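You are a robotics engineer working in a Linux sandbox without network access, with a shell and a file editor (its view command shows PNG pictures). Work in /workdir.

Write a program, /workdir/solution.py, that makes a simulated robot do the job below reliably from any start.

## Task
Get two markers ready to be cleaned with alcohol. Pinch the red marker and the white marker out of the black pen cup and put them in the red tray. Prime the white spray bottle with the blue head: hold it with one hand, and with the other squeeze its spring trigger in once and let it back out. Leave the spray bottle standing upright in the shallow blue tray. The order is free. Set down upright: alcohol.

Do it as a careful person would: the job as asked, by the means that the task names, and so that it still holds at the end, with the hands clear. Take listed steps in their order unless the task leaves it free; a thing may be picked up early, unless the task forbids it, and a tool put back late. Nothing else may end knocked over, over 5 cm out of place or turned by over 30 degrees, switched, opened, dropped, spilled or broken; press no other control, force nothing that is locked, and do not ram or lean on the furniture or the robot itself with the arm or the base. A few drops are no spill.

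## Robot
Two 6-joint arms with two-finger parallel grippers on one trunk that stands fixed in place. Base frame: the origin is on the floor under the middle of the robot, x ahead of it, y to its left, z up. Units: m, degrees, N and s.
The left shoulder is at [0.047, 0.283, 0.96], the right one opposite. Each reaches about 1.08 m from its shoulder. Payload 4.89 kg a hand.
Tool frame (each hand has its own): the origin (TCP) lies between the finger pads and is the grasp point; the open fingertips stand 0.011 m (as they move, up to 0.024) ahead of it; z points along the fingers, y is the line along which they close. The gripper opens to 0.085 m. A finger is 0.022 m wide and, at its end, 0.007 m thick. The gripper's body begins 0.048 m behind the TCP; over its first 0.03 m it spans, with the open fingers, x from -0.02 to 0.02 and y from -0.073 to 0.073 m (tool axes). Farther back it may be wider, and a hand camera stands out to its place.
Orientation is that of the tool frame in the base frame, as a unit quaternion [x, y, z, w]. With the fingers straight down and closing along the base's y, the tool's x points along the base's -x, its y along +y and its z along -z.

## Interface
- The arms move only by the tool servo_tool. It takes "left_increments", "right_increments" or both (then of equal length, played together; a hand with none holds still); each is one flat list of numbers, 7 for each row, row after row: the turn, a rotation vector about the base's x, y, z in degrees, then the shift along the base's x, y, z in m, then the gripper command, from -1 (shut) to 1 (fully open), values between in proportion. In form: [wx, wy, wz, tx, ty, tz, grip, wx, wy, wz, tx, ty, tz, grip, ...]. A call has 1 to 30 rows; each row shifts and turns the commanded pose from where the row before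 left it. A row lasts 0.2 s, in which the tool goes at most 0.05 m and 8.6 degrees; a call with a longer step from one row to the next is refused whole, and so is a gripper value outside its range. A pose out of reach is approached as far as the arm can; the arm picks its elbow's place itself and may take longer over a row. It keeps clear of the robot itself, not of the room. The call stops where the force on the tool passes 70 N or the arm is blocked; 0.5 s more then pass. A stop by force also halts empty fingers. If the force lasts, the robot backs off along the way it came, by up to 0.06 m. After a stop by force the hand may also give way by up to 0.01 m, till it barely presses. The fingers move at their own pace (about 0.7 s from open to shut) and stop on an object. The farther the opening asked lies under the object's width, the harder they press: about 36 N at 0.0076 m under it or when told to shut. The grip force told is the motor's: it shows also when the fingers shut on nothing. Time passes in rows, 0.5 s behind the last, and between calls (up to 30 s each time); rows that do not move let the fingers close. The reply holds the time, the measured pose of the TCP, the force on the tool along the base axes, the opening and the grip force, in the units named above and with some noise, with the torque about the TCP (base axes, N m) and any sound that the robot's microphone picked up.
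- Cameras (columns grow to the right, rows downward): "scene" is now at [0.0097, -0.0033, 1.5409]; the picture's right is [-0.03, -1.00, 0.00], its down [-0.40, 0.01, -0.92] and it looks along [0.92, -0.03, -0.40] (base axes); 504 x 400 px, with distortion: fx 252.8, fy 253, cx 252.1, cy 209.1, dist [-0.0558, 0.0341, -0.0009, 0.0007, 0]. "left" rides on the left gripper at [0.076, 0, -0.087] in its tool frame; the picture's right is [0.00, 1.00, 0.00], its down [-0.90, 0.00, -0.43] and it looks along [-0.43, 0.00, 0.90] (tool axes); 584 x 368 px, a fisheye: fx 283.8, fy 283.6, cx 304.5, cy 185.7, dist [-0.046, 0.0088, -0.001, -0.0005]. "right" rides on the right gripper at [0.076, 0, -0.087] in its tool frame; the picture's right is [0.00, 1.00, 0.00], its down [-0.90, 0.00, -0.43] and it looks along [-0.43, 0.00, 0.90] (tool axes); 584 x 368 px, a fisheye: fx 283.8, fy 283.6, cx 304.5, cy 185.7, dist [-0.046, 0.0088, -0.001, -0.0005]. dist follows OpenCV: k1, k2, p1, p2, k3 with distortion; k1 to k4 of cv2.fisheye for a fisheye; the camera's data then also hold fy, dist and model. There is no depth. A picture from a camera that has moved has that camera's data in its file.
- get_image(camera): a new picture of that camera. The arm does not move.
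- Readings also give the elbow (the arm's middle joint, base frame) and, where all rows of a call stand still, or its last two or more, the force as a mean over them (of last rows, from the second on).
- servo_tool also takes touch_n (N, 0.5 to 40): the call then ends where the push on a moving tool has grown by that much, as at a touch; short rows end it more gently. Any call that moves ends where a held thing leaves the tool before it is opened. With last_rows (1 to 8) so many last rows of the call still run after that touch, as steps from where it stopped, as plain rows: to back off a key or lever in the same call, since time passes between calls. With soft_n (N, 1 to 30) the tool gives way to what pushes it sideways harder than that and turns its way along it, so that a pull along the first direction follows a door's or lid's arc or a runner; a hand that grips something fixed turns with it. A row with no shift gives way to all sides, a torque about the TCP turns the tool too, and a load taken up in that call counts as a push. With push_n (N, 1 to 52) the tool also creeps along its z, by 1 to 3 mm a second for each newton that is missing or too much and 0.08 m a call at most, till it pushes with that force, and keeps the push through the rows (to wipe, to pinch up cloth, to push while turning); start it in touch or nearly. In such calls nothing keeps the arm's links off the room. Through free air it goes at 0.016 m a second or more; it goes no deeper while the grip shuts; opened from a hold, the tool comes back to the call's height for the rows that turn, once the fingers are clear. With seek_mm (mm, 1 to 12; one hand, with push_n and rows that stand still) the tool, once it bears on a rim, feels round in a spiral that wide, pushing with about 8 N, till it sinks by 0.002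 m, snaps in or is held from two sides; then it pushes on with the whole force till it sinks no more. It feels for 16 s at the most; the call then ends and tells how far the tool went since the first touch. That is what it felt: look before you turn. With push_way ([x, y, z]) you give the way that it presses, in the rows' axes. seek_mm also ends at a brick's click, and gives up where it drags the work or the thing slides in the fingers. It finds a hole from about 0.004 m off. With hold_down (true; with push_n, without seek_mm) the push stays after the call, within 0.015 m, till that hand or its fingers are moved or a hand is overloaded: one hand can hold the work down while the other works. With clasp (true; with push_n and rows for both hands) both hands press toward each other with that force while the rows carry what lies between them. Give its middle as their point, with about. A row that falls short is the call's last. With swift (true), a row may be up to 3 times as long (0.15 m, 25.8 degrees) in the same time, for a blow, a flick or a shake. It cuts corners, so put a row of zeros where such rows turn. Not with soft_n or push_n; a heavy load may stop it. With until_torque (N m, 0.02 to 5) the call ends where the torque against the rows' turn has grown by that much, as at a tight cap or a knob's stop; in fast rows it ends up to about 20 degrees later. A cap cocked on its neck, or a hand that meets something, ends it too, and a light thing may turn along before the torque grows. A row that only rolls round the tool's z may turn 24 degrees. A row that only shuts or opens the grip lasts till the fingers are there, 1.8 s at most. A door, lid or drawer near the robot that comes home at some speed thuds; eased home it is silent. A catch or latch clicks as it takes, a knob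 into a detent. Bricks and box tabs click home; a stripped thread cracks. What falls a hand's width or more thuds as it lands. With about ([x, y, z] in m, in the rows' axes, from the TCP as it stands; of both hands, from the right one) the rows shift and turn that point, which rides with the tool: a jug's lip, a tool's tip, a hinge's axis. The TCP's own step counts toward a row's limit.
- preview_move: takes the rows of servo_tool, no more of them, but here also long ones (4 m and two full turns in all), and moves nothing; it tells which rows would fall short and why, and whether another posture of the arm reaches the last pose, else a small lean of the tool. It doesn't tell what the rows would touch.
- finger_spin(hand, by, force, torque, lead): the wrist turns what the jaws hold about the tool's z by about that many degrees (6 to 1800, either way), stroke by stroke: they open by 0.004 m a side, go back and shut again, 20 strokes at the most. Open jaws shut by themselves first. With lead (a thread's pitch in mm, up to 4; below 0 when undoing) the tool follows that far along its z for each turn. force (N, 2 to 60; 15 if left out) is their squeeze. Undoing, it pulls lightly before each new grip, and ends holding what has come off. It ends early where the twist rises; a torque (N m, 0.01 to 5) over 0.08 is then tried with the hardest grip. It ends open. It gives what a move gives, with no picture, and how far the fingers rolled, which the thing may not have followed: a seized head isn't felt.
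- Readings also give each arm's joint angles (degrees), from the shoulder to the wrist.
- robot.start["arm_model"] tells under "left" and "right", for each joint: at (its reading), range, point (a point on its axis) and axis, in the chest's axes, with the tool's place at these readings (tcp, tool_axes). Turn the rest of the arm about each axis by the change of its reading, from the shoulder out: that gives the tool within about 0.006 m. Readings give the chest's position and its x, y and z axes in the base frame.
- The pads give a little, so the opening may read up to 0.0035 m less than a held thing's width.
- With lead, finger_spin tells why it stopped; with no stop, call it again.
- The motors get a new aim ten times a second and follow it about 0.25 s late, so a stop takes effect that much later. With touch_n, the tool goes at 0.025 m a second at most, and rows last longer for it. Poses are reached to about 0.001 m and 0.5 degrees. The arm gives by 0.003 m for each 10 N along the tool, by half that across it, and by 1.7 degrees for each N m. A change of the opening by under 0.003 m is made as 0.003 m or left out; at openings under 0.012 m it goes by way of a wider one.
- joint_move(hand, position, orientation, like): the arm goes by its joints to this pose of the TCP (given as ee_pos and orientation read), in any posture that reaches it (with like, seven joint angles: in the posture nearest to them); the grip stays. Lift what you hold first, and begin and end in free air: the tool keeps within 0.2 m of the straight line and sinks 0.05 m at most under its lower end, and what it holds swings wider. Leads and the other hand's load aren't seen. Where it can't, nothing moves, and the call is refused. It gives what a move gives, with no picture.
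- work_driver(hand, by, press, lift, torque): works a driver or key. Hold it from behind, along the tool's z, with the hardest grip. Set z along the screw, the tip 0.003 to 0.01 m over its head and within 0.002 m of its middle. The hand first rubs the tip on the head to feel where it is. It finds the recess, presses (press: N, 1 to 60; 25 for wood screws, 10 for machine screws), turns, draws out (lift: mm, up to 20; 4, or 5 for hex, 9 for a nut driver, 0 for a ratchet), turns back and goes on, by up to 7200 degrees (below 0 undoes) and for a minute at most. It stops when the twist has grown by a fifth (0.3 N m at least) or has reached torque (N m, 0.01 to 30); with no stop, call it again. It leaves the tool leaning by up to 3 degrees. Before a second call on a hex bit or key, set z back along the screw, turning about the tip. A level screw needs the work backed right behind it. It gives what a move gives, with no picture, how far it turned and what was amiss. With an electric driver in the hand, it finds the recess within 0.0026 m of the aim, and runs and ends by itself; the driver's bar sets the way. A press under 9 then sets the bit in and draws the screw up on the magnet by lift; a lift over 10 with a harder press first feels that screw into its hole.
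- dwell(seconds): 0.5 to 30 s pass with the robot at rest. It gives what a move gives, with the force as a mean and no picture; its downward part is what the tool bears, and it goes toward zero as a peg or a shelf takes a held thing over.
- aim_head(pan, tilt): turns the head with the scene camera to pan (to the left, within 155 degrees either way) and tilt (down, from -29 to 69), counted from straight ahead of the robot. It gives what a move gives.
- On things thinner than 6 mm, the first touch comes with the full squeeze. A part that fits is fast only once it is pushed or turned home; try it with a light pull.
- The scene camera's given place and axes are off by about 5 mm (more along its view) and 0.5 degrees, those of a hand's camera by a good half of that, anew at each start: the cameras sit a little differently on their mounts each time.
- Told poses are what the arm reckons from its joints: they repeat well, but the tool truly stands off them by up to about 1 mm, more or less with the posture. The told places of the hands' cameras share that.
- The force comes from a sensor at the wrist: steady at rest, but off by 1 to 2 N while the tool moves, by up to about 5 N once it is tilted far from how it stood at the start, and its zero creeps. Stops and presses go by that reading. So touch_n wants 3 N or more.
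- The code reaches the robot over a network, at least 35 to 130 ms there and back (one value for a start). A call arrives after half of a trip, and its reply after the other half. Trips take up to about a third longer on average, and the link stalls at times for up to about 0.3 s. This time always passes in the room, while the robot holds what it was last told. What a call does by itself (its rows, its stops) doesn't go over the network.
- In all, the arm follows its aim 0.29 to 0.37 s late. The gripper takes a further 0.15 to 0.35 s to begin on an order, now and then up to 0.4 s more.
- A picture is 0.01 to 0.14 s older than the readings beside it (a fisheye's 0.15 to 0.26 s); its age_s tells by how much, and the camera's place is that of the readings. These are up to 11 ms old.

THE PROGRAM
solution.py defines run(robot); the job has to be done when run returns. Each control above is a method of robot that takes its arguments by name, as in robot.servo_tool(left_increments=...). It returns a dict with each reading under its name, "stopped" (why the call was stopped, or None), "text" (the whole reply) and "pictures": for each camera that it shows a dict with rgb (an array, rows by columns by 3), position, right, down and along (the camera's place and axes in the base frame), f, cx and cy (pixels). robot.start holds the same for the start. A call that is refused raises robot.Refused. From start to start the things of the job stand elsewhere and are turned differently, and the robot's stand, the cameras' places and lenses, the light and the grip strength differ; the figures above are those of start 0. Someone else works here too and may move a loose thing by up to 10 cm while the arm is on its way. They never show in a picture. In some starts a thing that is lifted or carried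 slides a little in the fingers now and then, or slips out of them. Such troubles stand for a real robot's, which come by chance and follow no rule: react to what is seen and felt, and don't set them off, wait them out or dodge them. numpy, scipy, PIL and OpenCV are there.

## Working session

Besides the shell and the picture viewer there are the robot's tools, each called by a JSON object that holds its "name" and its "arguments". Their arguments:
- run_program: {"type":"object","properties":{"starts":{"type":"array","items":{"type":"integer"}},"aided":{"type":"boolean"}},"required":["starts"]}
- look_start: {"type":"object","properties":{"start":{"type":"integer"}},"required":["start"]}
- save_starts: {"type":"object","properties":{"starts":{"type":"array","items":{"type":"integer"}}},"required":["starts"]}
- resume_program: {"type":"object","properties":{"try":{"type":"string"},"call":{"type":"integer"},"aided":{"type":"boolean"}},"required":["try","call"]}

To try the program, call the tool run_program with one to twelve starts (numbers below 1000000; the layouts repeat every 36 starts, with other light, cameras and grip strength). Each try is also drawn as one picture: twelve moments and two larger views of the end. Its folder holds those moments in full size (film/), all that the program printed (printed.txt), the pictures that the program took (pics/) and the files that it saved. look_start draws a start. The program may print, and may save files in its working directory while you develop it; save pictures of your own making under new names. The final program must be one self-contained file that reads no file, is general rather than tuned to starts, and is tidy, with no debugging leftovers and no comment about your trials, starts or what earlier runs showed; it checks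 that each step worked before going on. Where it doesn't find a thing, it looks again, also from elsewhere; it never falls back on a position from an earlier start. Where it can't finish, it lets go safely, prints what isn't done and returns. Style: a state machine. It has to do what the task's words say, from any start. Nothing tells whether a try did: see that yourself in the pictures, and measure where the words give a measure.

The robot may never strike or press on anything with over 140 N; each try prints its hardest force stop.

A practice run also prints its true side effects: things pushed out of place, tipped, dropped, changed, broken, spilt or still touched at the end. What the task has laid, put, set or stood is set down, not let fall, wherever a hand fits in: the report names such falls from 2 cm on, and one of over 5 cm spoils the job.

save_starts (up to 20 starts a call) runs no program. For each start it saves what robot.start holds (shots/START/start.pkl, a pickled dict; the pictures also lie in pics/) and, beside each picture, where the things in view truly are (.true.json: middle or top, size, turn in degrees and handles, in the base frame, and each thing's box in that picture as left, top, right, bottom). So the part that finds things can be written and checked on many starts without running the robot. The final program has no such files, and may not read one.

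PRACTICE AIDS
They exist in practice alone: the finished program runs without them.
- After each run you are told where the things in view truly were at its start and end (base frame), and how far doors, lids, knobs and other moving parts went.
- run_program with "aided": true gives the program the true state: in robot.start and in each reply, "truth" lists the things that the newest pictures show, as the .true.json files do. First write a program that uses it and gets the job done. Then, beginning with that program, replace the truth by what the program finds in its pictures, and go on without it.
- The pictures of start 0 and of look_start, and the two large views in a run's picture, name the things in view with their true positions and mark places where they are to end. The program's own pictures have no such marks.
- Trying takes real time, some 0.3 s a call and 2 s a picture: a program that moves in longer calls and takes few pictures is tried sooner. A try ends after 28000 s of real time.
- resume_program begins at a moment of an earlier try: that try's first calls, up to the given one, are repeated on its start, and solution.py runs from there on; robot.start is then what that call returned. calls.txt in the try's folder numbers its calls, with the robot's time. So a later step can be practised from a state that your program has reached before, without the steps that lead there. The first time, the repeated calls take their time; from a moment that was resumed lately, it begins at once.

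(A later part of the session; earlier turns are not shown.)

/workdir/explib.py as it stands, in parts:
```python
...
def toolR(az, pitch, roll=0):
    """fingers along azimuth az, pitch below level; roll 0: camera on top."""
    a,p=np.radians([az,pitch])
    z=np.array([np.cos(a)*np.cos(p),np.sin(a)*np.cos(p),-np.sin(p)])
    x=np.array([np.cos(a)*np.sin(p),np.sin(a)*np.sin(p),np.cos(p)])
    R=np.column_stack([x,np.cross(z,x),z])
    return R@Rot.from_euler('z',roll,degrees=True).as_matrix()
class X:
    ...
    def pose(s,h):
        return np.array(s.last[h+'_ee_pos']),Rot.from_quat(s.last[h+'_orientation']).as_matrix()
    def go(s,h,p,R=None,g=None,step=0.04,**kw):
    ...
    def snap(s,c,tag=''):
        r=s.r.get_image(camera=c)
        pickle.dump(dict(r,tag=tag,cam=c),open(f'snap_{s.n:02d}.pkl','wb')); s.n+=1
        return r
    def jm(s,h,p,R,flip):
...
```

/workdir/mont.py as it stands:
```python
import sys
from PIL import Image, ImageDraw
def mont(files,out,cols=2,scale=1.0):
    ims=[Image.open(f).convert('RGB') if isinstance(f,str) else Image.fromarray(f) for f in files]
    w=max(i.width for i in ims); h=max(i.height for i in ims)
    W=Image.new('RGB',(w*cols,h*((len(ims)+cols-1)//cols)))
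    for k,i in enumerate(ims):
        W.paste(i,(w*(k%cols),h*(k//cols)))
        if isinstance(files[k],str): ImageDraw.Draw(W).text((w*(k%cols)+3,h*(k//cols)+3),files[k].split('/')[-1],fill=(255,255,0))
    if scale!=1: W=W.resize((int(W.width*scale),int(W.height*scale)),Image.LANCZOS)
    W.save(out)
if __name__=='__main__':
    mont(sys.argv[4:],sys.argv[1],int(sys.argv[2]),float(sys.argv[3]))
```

View /workdir/v/a.png

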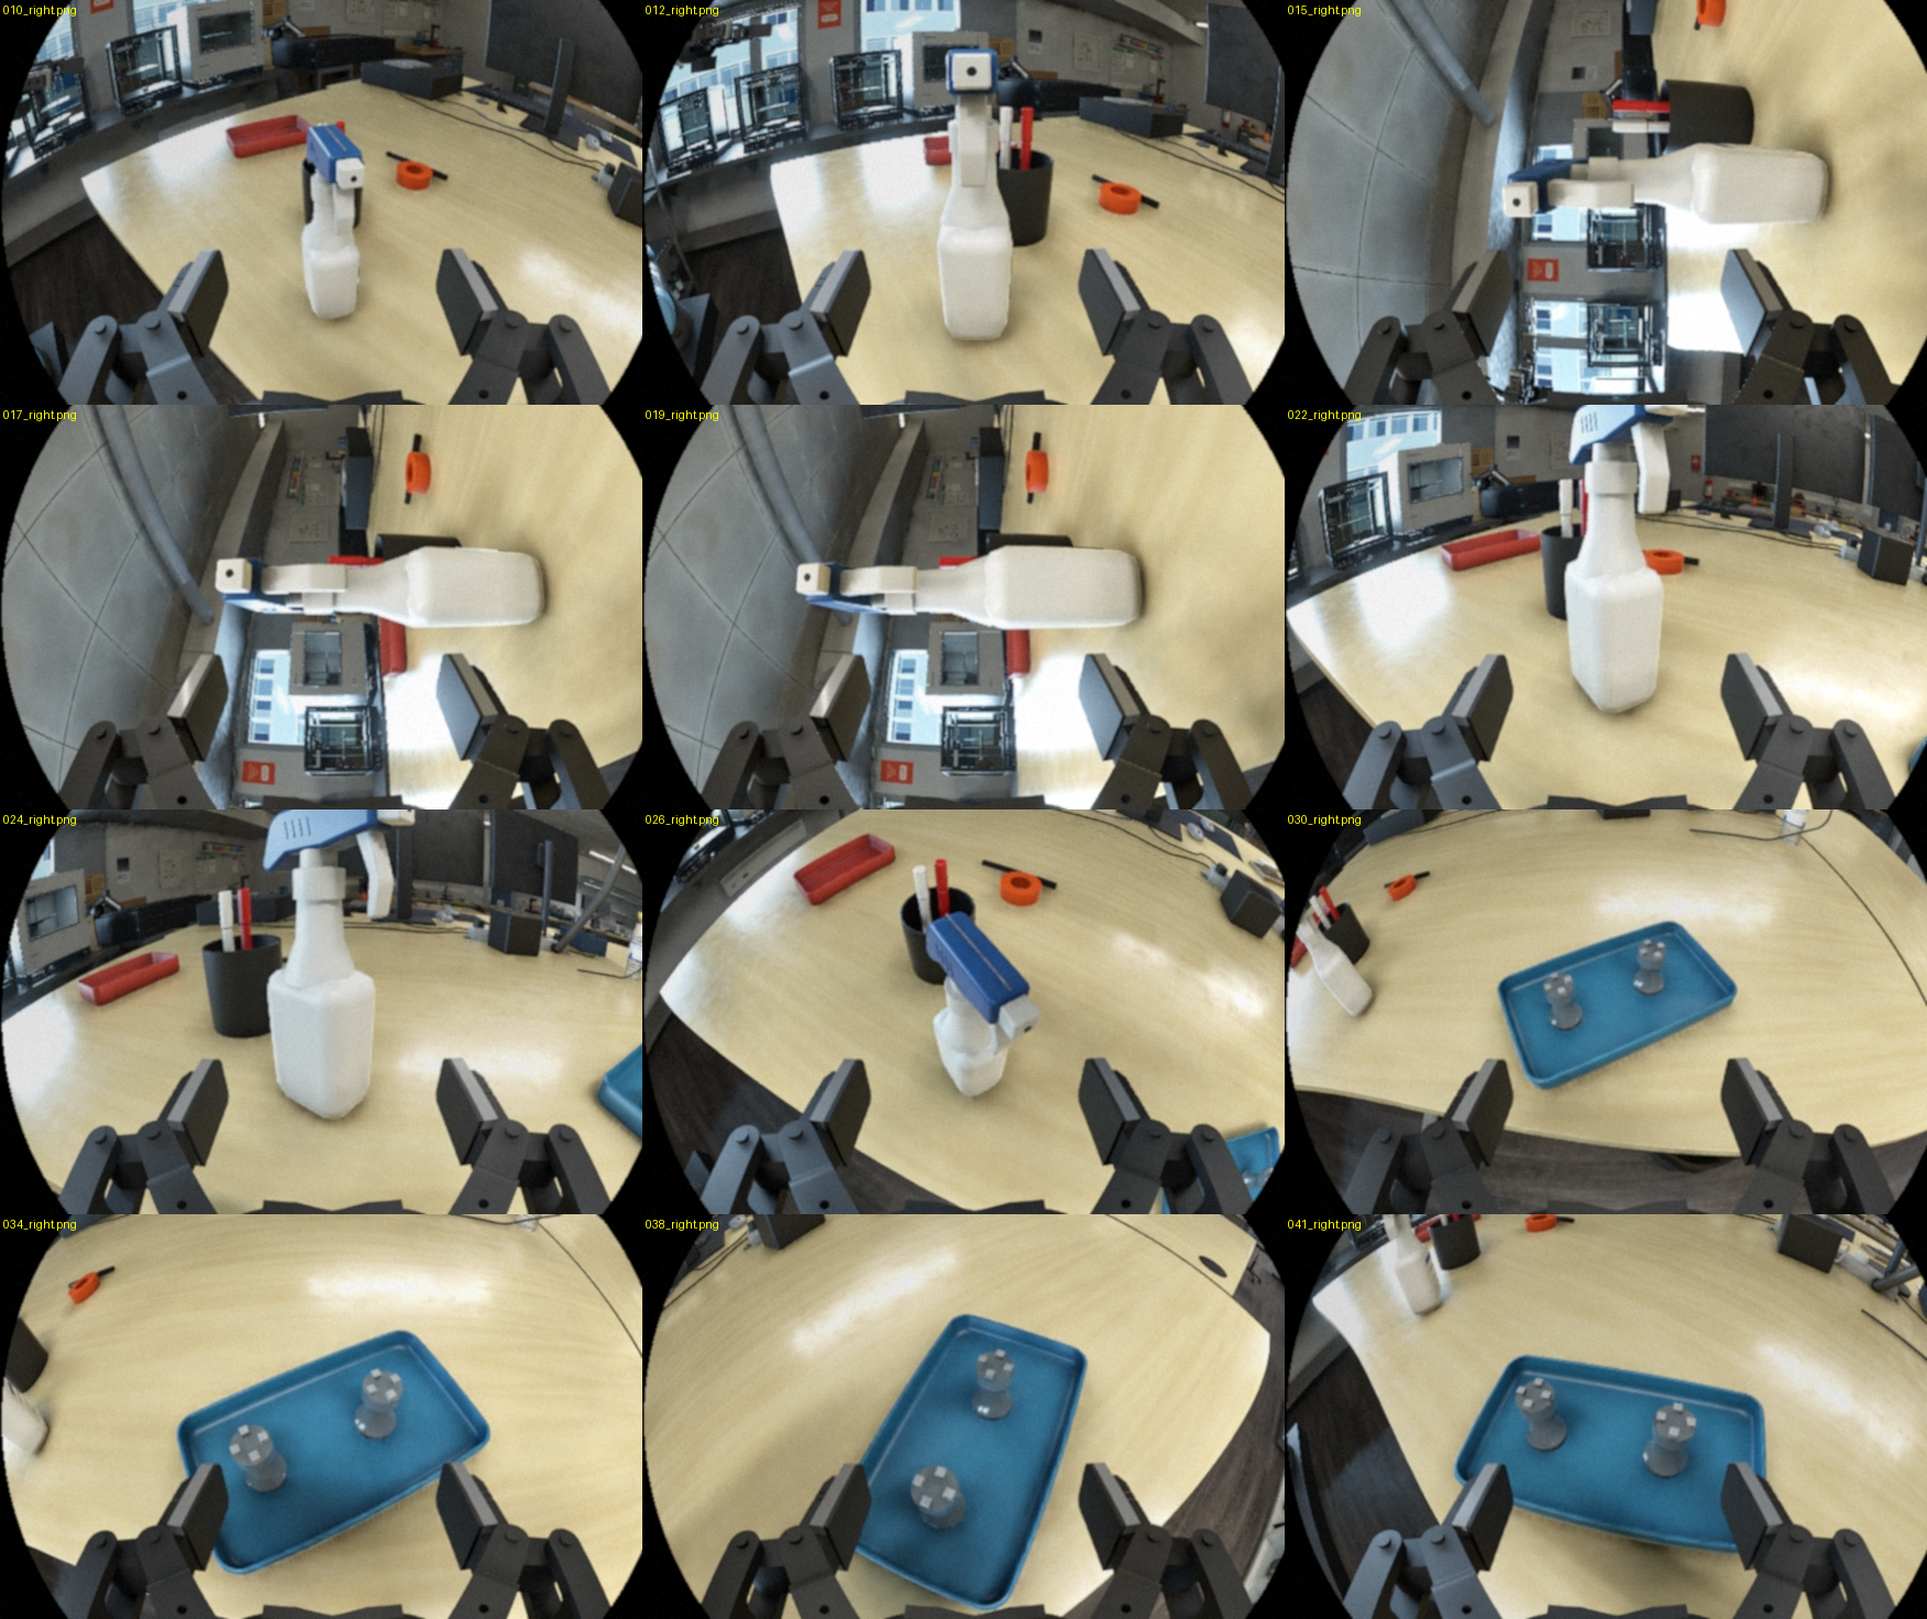

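View /workdir/v/b.png

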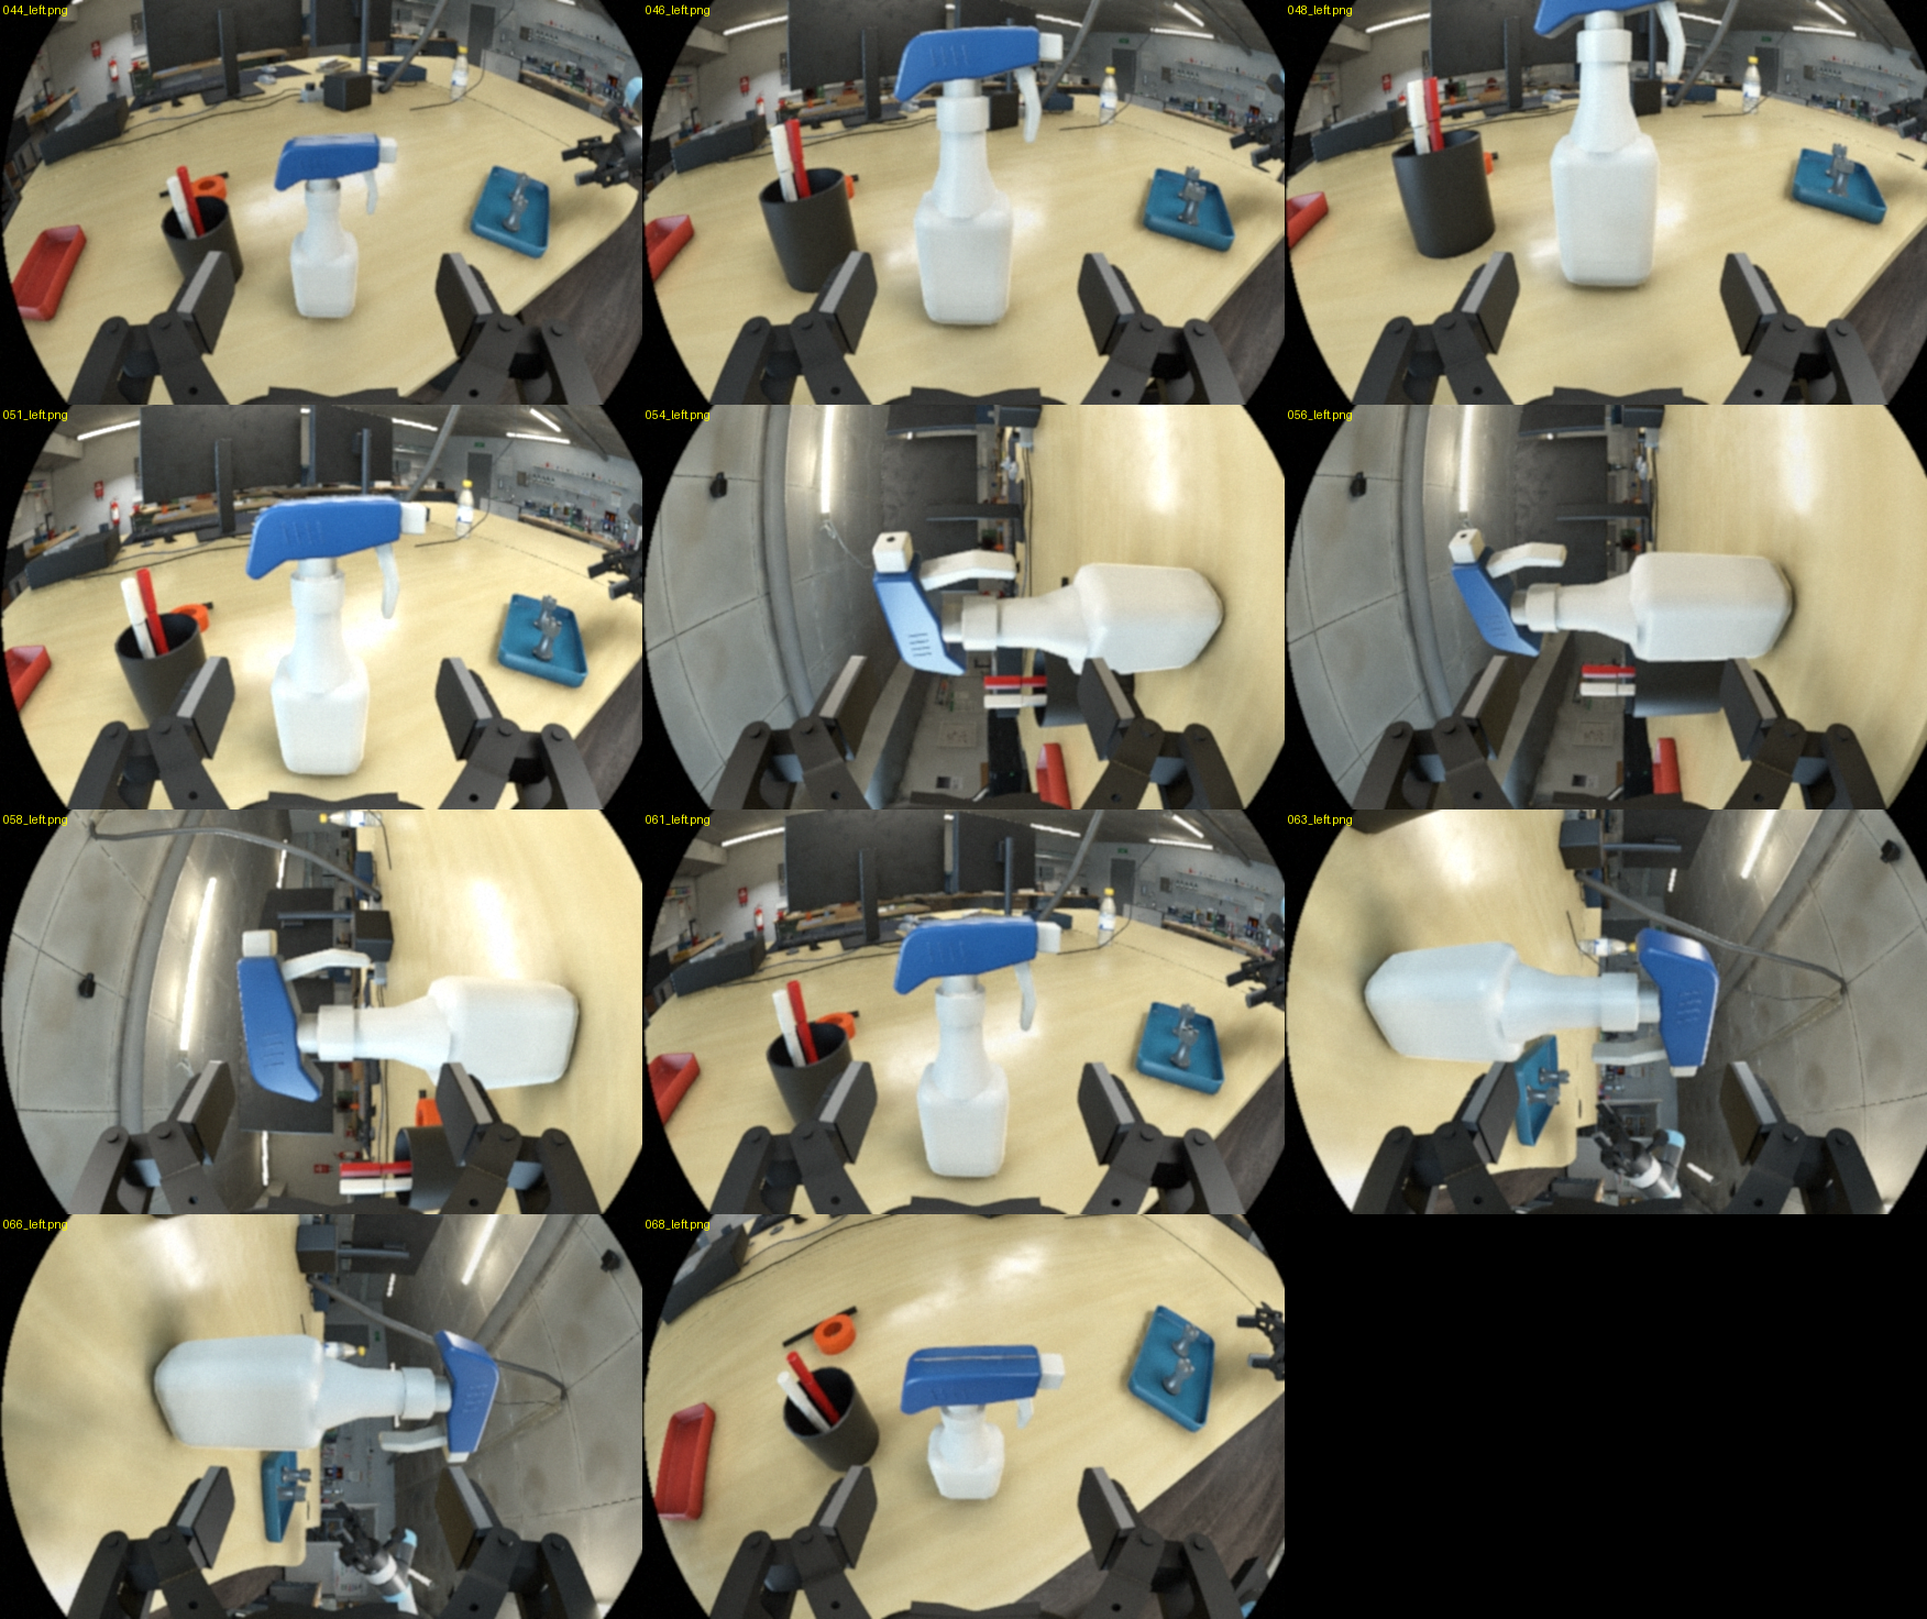

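```bash
cd /workdir; cat > vis.py <<'E'
import numpy as np, json, cv2
from PIL import Image
def load(path):
    d=json.load(open(path[:-4]+'.json')); d={k:(np.array(v) if isinstance(v,list) else v) for k,v in d.items()}
    d['rgb']=np.array(Image.open(path).convert('RGB')); return d
def project(c,P):
    P=np.asarray(P,float); d=P-c['position']
    x,y,z=d@c['right'],d@c['down'],d@c['along']; k=c['dist']
    if c['model']=='fisheye':
        r=np.hypot(x,y)+1e-12; t=np.arctan2(r,z); t2=t*t
        s=t*(1+t2*(k[0]+t2*(k[1]+t2*(k[2]+t2*k[3]))))/r
        u,v=x*s,y*s
    else:
        a,b=x/z,y/z; r2=a*a+b*b; s=1+r2*(k[0]+r2*(k[1]+r2*k[4]))
        u=a*s+2*k[2]*a*b+k[3]*(r2+2*a*a); v=b*s+k[2]*(r2+2*b*b)+2*k[3]*a*b
    return np.stack([c['cx']+c['f']*u,c['cy']+c['fy']*v],-1)
def rect(c,o,ex,ey,xr,yr,res,grid=0.01):
    xs=np.arange(xr[0],xr[1],res); ys=np.arange(yr[1],yr[0],-res)
    X,Y=np.meshgrid(xs,ys); uv=project(c,np.array(o)+X[...,None]*ex+Y[...,None]*ey).astype(np.float32)
    im=cv2.remap(c['rgb'],uv[...,0],uv[...,1],cv2.INTER_CUBIC)
    if grid:
        ov=im.copy()
        for g in np.arange(np.ceil(xr[0]/grid)*grid,xr[1],grid):
            i=int(round((g-xr[0])/res)); cv2.line(ov,(i,0),(i,len(ys)),(255,0,0) if abs(g)<1e-6 else (0,200,0),1); cv2.putText(im,f'{g*100:.0f}',(i+2,12),0,0.4,(255,0,255));cv2.putText(ov,f'{g*100:.0f}',(i+2,12),0,0.4,(255,0,255))
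        for g in np.arange(np.ceil(yr[0]/grid)*grid,yr[1],grid):
            i=int(round((yr[1]-g)/res)); cv2.line(ov,(0,i),(len(xs),i),(0,200,0),1); cv2.putText(im,f'{g*100:.0f}',(2,i-2),0,0.4,(255,0,255)); cv2.putText(ov,f'{g*100:.0f}',(2,i-2),0,0.4,(255,0,255))
        im=cv2.addWeighted(im,0.65,ov,0.35,0)
    return im
E
python3 - <<'E'
from vis import *; from mont import mont
a=np.radians(61+180); n=np.array([np.cos(a),np.sin(a),0]); s=np.array([-n[1],n[0],0]); Z=np.array([0,0,1.])
P='runs/004_start0/pics/'
o=[0.686,0.008,1.05]
ims=[rect(load(P+f),o,n,Z,(-0.06,0.06),(-0.02,0.23),0.00025) for f in ['046_left.png','051_left.png','048_left.png']]
ims+=[rect(load(P+f),o,s,Z,(-0.06,0.06),(-0.02,0.23),0.00025) for f in ['012_right.png']]
mont(ims,'v/a.png',4)
E
```

```text
(no output)
```

View /workdir/v/a.png

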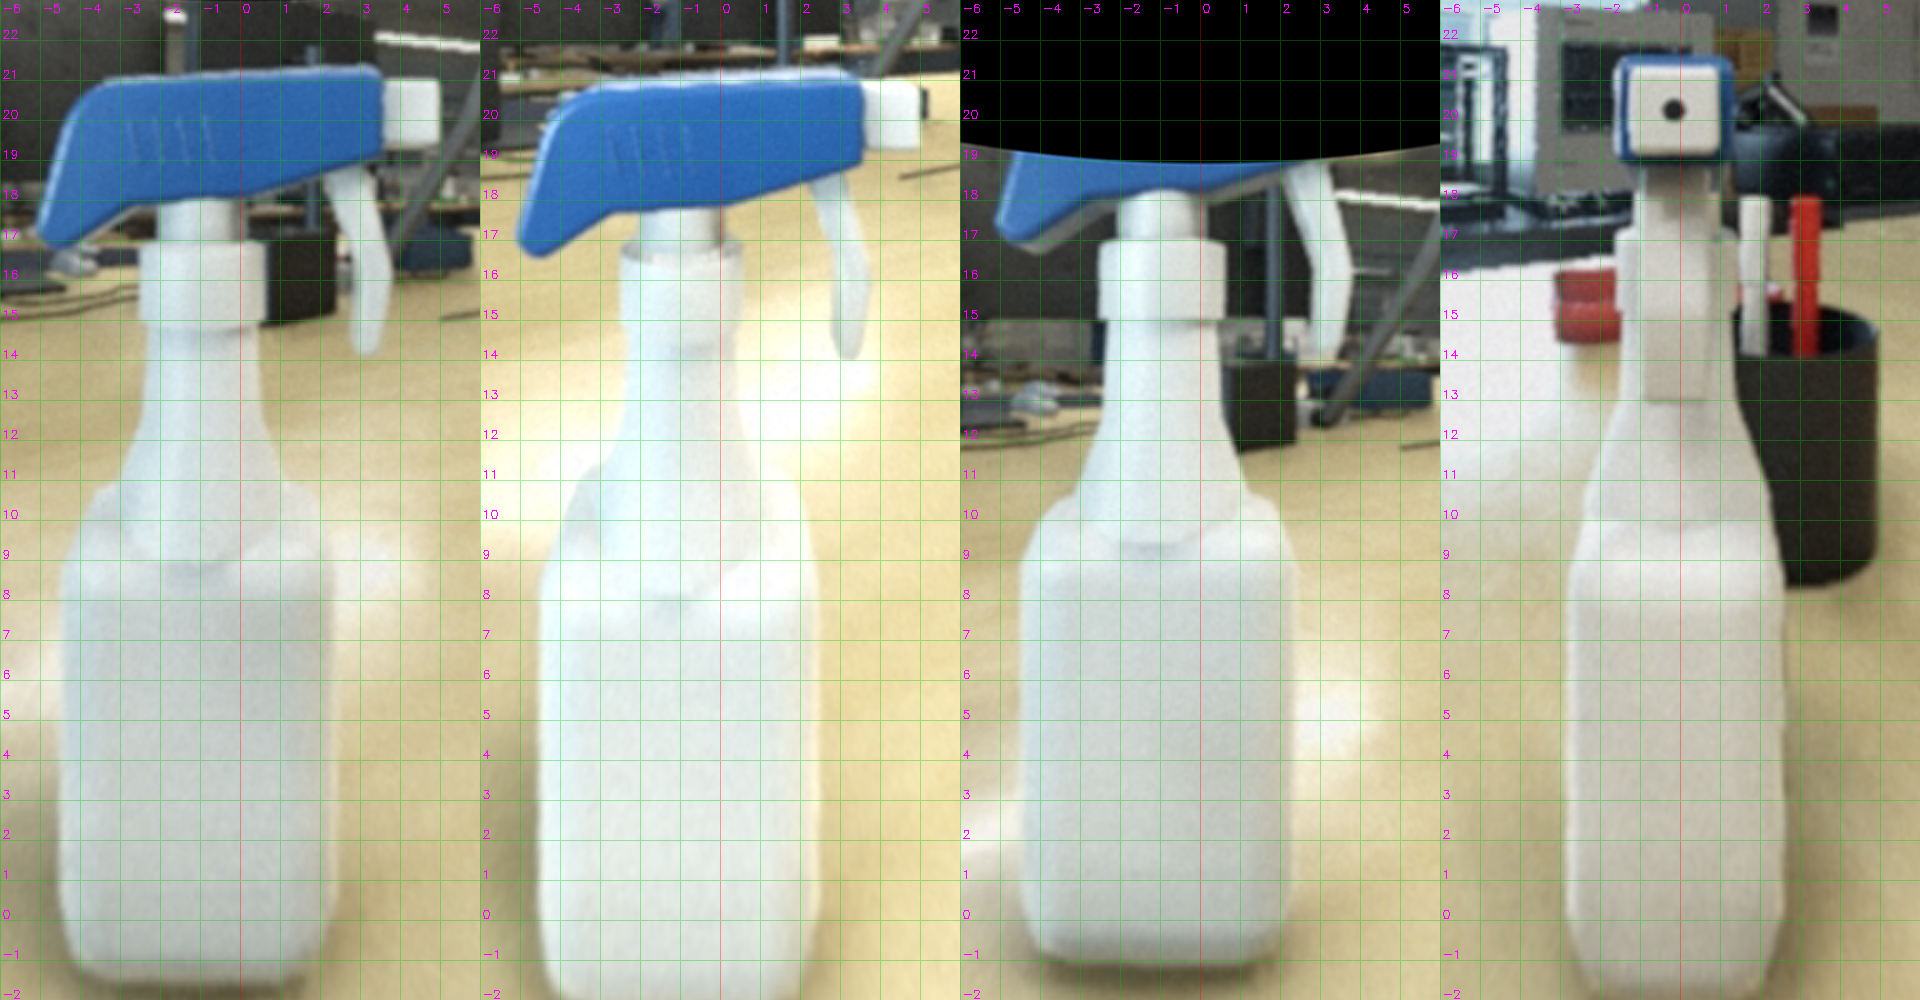

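```bash
cd /workdir; cat kin.py explib.py > solution.py; cat >> solution.py <<'E'
def tr(r):
    for t in r.get('truth',[]) if isinstance(r.get('truth'),list) else r.get('truth',{}).get('things',[]):
        if 'sprayer' in t['name']: print('   ',{k:t[k] for k in t if k in('name','centre','yaw','tilt','now')})
def run(robot):
    x=X(robot)
    r=x.go('right',[0.40,-0.45,1.40])
    x.go('left',[0.40,0.45,1.40])
    r=robot.aim_head(pan=0,tilt=30)
    if not x.jm('right',[0.50,-0.30,1.35],toolR(30,10),1): return
    if not x.jm('left',[0.50,0.30,1.35],toolR(-30,10),1): return
    x.go('left',[0.68,0.0,1.40],toolR(-45,0))
    x.go('right',[0.52,-0.04,1.41],toolR(45,-10))
    x.snap('right')
    x.go('left',[0.68,0.0,1.45],toolR(-45,0,90))
    x.snap('right')
    x.go('left',[0.68,0.0,1.45],toolR(-45,0,90),g=-0.6); x.go('left',[0.68,0.0,1.45],toolR(-45,0,90))
    x.snap('right')
    x.go('left',[0.50,0.2,1.35],toolR(-29,0),g=1)
    a=np.radians(241); n=np.array([np.cos(a),np.sin(a),0]); A=np.array([0.686,0.008,1.05])-0.01*n
    R=toolR(61,0)
    x.go('right',A+0.12*n+[0,0,0.25],R)
    x.go('right',A+0.12*n+[0,0,0.07],R)
    x.go('right',A+0.012*n+[0,0,0.07],R,step=0.02)
    x.snap('right')
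    x.go('right',A+0.012*n+[0,0,0.07],R,g=-1); r=robot.dwell(seconds=1); print(r['text'])
    x.go('right',A+0.012*n+[0,0,0.09],R,step=0.01); r=robot.dwell(seconds=1); print(r['text'])
    tr(x.snap('right'))
    RL=toolR(-29,0); T=A+0.0155*n+[0,0,0.02+0.148]
    x.go('left',T-0.12*RL[:,2],RL)
    tr(x.snap('left'))
    x.go('left',T-0.004*RL[:,2],RL,step=0.02)
    tr(x.snap('left')); x.snap('scene')
    for w in [0.070,0.066,0.062,0.058,0.054,0.050,0.045,0.04,0.085]:
        c=max(min(w,0.063),0.052)
        r=x.go('left',A+(c/2-0.016)*n+[0,0,0.168]-0.004*RL[:,2],RL,g=w/0.085*2-1)
        r=robot.dwell(seconds=0.6)
        print(w,r['left_grip_width'],r['left_grip_force'],'L',r['left_wrist_force'],'R',r['right_wrist_force'],r['right_moment'],[l for l in r['text'].split('\n') if 'sound' in l or 'hear' in l])
        tr(x.snap('left'))
    x.go('left',T-0.12*RL[:,2],RL)
    r=x.go('right',A+0.012*n+[0,0,0.06],R,step=0.005,touch_n=4); print(r['text'])
    x.go('right',x.pose('right')[0],R,g=1)
    x.go('right',A+0.12*n+[0,0,0.07],R)
    tr(x.snap('right'))
E
```

```text
(no output)
```

{"name": "run_program", "arguments": {"starts": [0], "aided": true}}

```text
start 0: the program ran to its end; ended at 78 s after 60 calls; force stops 0; side effects: none; picture: runs/005_start0/film.png
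truly, at the start (base frame, m): alcohol sprayer middle [0.686, 0.008, 1.156], turned 61.0 degrees; alcohol sprayer trigger middle [0.672, -0.018, 1.217], turned to -0.0 degrees (shut 0.0, open 20.0); drip tray top [0.688, -0.376, 1.054], turned -63.0 degrees; marker pen middle [0.824, 0.13, 1.129], turned 0.0 degrees; red tray middle [0.914, 0.451, 1.067], turned 163.0 degrees; marker pen middle [0.803, 0.142, 1.129], turned 0.0 degrees; wet resin figure middle [0.661, -0.322, 1.08], turned 117.0 degrees
truly, at the end (base frame, m): alcohol sprayer middle [0.685, 0.005, 1.156], turned 61.0 degrees; alcohol sprayer trigger middle [0.671, -0.021, 1.217], turned to -0.0 degrees (shut 0.0, open 20.0); marker pen middle [0.824, 0.13, 1.129], turned 0.0 degrees; red tray middle [0.914, 0.451, 1.067], turned 163.0 degrees; marker pen middle [0.803, 0.142, 1.129], turned 0.0 degrees; wet resin figure middle [0.661, -0.322, 1.08], turned 117.0 degrees; pen cup middle [0.81, 0.13, 1.097], turned 0.0 degrees; drip tray middle [0.688, -0.376, 1.062], turned -63.0 degrees; wet resin figure middle [0.706, -0.412, 1.08], turned 117.0 degrees; tape roll middle [1.0, 0.1, 1.062], turned 0.0 degrees
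truly, parts that move: alcohol sprayer trigger turns from 0 (shut) to 20 (open) degrees: -0 at the start, -0 to 20 on the way, -0 at the end
, -0.2] [] F [2.1, 4.7, 2.1] w 0.0511 34.9
0.04 0.0507 35.0 L [2.2, 5.2, 2.2] R [-4.4, -0.4, 2.2] [-0.5, 0.16, -1.14] []
    {'name': 'alcohol sprayer', 'centre': [0.687, 0.006, 1.179], 'yaw': 62.0, 'tilt': 3}
    {'name': 'alcohol sprayer trigger', 'centre': [0.678, -0.012, 1.24], 'now': 20.0}
left t 70.5 err [-0.0005 -0.0016  0.0016] 0.85 None [20.7, 13.4, 0.0, 84.7, 8.5, -81.3, 0.8] [] F [0.5, 1.7, 3.4] w 0.0846 0.1
0.085 0.0846 0.1 L [0.4, 1.9, 3.6] R [-2.5, 3.4, -1.8] [-0.31, 0.08, -0.51] []
    {'name': 'alcohol sprayer', 'centre': [0.687, 0.008, 1.177], 'yaw': 62.0, 'tilt': 3}
    {'name': 'alcohol sprayer trigger', 'centre': [0.675, -0.016, 1.24], 'now': -0.0}
left t 73.4 err [ 0.     -0.0003 -0.0003] 0.32 None [18.2, -2.6, 0.0, 102.5, 9.9, -79.3, 0.3] [] F [1.1, 0.9, 3.6] w 0.0846 0.0
right t 75.3 err [ 0.0009 -0.0009  0.0112] 0.31 stopped in row 7 (right hand): the force on the tool changed by as much as was asked; the commanded pose now lies on the row's line, as far along as the tool got [8.7, 23.0, 0.0, 86.3, 19.2, -37.3, 0.1] [] F [-2.5, 3.1, -1.1] w 0.0499 35.4
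t: 75.3
left_ee_pos: [0.5784, 0.0612, 1.2177]
left_orientation: [0.685, -0.175, 0.685, 0.178]
left_wrist_force: [0.8, 0.6, 3.6]
left_moment: [0.22, 0.46, -0.04]
left_grip_width: 0.0846
left_grip_force: 0.0
left_joint angles: [18.2, -2.7, 0.0, 102.5, 9.9, -79.3, 0.3]
left_elbow: [0.0391, 0.4202, 1.385]
right_ee_pos: [0.6859, 0.0054, 1.1212]
right_orientation: [0.609, 0.36, 0.608, -0.361]
right_wrist_force: [-2.5, 3.1, -1.1]
right_moment: [-0.23, 0.09, -0.48]
right_grip_width: 0.0499
right_grip_force: 35.4
right_joint angles: [8.7, 23.0, 0.0, 86.3, 19.2, -37.3, 0.1]
right_elbow: [0.2231, -0.3882, 1.351]
right joints allow a turn about the tool's z of: [170.0, -170.0]
chest position: [0.0, 0.0002, 0.9599]
chest axes: [[1.0, 0.0, -0.0001], [0.0, 1.0, 0.0], [0.0001, 0.0, 1.0]]
head pan, tilt: [0.0, 30.0]
stopped in row 7 (right hand): the force on the tool changed by as much as was asked; the commanded pose now lies on the row's line, as far along as the tool got
right t 76.5 err [-0.0001  0.0001  0.0001] 0.16 None [8.8, 22.8, 0.0, 86.6, 19.2, -38.0, 0.0] [] F [-2.6, 3.6, 1.1] w 0.085 0.0
right t 78.2 err [-0.0005  0.0008  0.0002] 0.29 None [-1.6, 12.3, 0.0, 100.9, 23.0, -27.6, 0.0] [] F [-2.2, 4.0, 0.9] w 0.085 0.0
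    {'name': 'alcohol sprayer', 'centre': [0.685, 0.005, 1.156], 'yaw': 61.0, 'tilt': 0}
    {'name': 'alcohol sprayer trigger', 'centre': [0.671, -0.021, 1.217], 'now': -0.0}
```

```bash
cd /workdir; grep -E "^0\.0|name|right_(mean|wrist|moment|grip)" runs/005_start0/printed.txt | cut -c1-170 | head -50; P=runs/005_start0/pics; ls $P/*.png | xargs -n1 basename | tr '\n' ' '; python3 mont.py v/a.png 3 1.1 $(ls $P/*_right.png | tail -n +2 | head -5) $(ls $P/*_scene.png | tail -1) $(ls $P/*_left.png | sed -n '2p;3p;11p')
```

```text
right_wrist_force: [-2.0, 4.0, 1.5]
right_mean force: [-2.82, 3.09, 1.17]
right_moment: [-0.27, 0.09, -0.5]
right_grip_width: 0.0499
right_grip_force: 35.1
right_wrist_force: [-2.1, 3.8, -2.5]
right_mean force: [-2.36, 3.48, -2.31]
right_moment: [-0.21, 0.05, -0.52]
right_grip_width: 0.0499
right_grip_force: 35.6
    {'name': 'alcohol sprayer', 'centre': [0.686, 0.009, 1.176], 'yaw': 62.0, 'tilt': 1}
    {'name': 'alcohol sprayer trigger', 'centre': [0.671, -0.017, 1.237], 'now': -0.0}
    {'name': 'alcohol sprayer', 'centre': [0.686, 0.008, 1.176], 'yaw': 62.0, 'tilt': 1}
    {'name': 'alcohol sprayer trigger', 'centre': [0.671, -0.017, 1.237], 'now': -0.0}
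    {'name': 'alcohol sprayer', 'centre': [0.686, 0.008, 1.176], 'yaw': 62.0, 'tilt': 1}
    {'name': 'alcohol sprayer trigger', 'centre': [0.671, -0.017, 1.237], 'now': -0.0}
0.07 0.0706 0.1 L [0.4, 1.2, 4.3] R [-2.3, 3.1, -2.1] [-0.25, 0.07, -0.48] []
    {'name': 'alcohol sprayer', 'centre': [0.686, 0.009, 1.176], 'yaw': 62.0, 'tilt': 1}
    {'name': 'alcohol sprayer trigger', 'centre': [0.671, -0.017, 1.237], 'now': -0.0}
0.066 0.0663 0.1 L [0.3, 1.3, 3.6] R [-2.4, 3.4, -2.0] [-0.27, 0.09, -0.5] []
    {'name': 'alcohol sprayer', 'centre': [0.686, 0.009, 1.176], 'yaw': 62.0, 'tilt': 1}
    {'name': 'alcohol sprayer trigger', 'centre': [0.671, -0.017, 1.237], 'now': -0.0}
0.062 0.0624 0.0 L [0.5, 0.5, 3.3] R [-2.5, 3.3, -2.0] [-0.28, 0.08, -0.51] []
    {'name': 'alcohol sprayer', 'centre': [0.686, 0.009, 1.176], 'yaw': 62.0, 'tilt': 1}
    {'name': 'alcohol sprayer trigger', 'centre': [0.671, -0.017, 1.237], 'now': -0.0}
0.058 0.0671 0.1 L [-0.1, 2.0, 3.2] R [-2.4, 2.9, -2.0] [-0.25, 0.06, -0.46] []
    {'name': 'alcohol sprayer', 'centre': [0.686, 0.009, 1.176], 'yaw': 62.0, 'tilt': 1}
    {'name': 'alcohol sprayer trigger', 'centre': [0.672, -0.017, 1.237], 'now': -0.0}
0.054 0.0534 10.7 L [0.9, 1.3, 2.6] R [-3.3, 3.9, -0.9] [-0.49, 0.13, -0.54] []
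    {'name': 'alcohol sprayer', 'centre': [0.687, 0.008, 1.178], 'yaw': 62.0, 'tilt': 2}
    {'name': 'alcohol sprayer trigger', 'centre': [0.676, -0.012, 1.239], 'now': 14.5}
0.05 0.0612 4.2 L [-1.1, -1.4, 2.7] R [-2.3, 6.4, -0.4] [-0.64, 0.22, -0.54] []
    {'name': 'alcohol sprayer', 'centre': [0.687, 0.01, 1.177], 'yaw': 62.0, 'tilt': 3}
    {'name': 'alcohol sprayer trigger', 'centre': [0.675, -0.014, 1.239], 'now': -0.0}
0.045 0.0511 21.2 L [0.6, 7.2, 2.3] R [-2.1, -2.4, 1.4] [-0.04, 0.28, -0.14] []
    {'name': 'alcohol sprayer', 'centre': [0.688, 0.006, 1.178], 'yaw': 62.0, 'tilt': 3}
    {'name': 'alcohol sprayer trigger', 'centre': [0.678, -0.012, 1.24], 'now': 20.0}
0.04 0.0507 35.0 L [2.2, 5.2, 2.2] R [-4.4, -0.4, 2.2] [-0.5, 0.16, -1.14] []
    {'name': 'alcohol sprayer', 'centre': [0.687, 0.006, 1.179], 'yaw': 62.0, 'tilt': 3}
    {'name': 'alcohol sprayer trigger', 'centre': [0.678, -0.012, 1.24], 'now': 20.0}
0.085 0.0846 0.1 L [0.4, 1.9, 3.6] R [-2.5, 3.4, -1.8] [-0.31, 0.08, -0.51] []
    {'name': 'alcohol sprayer', 'centre': [0.687, 0.008, 1.177], 'yaw': 62.0, 'tilt': 3}
    {'name': 'alcohol sprayer trigger', 'centre': [0.675, -0.016, 1.24], 'now': -0.0}
right_wrist_force: [-2.5, 3.1, -1.1]
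right_moment: [-0.23, 0.09, -0.48]
right_grip_width: 0.0499
right_grip_force: 35.4
    {'name': 'alcohol sprayer', 'centre': [0.685, 0.005, 1.156], 'yaw': 61.0, 'tilt': 0}
    {'name': 'alcohol sprayer trigger', 'centre': [0.671, -0.021, 1.217], 'now': -0.0}
000_left.png 000_right.png 000_scene.png 011_right.png 013_right.png 017_right.png 023_right.png 029_right.png 032_left.png 034_left.png 035_scene.png 038_left.png 041_left.png 045_left.png 048_left.png 052_left.png 055_left.png 059_left.png 062_left.png 066_left.png 072_right.png 
```

View /workdir/v/a.png

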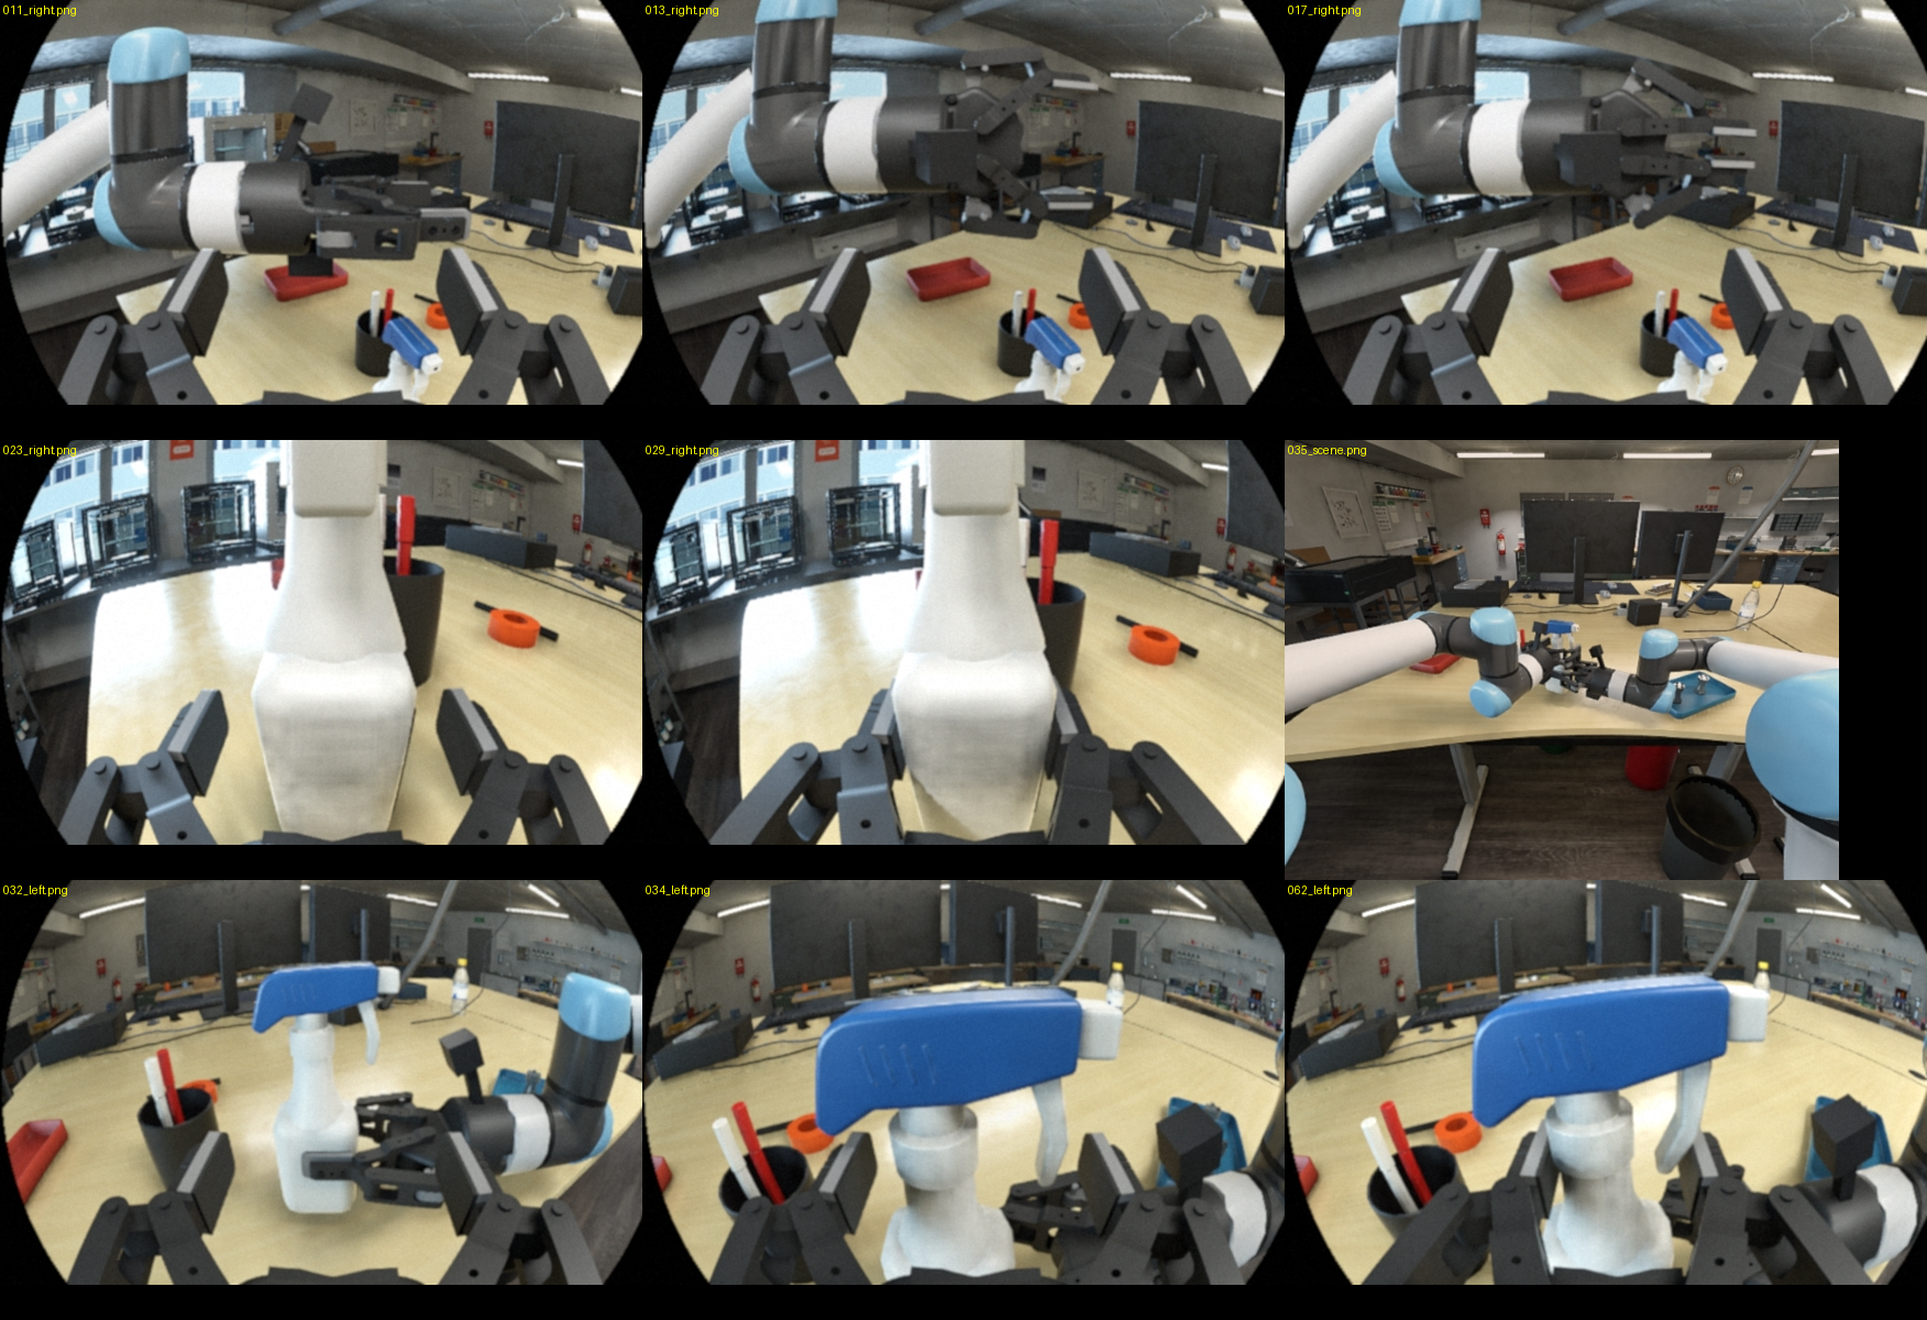

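```bash
cd /workdir; python3 - <<'E'
from vis import *; from mont import mont; from explib import toolR
P='runs/005_start0/pics/'
R=toolR(-45,0); ims=[rect(load(P+'011_right.png'),[0.68,0,1.40],R[:,2],R[:,0],(-0.32,0.04),(-0.09,0.19),0.0005,0.02)]
R=toolR(-45,0,90)
ims+=[rect(load(P+f),[0.68,0,1.45],R[:,2],np.array([0,0,1.]),(-0.32,0.04),(-0.09,0.19),0.0005,0.02) for f in ['013_right.png','017_right.png']]
mont(ims,'v/a.png',3,0.9)
E
```

```text
(no output)
```

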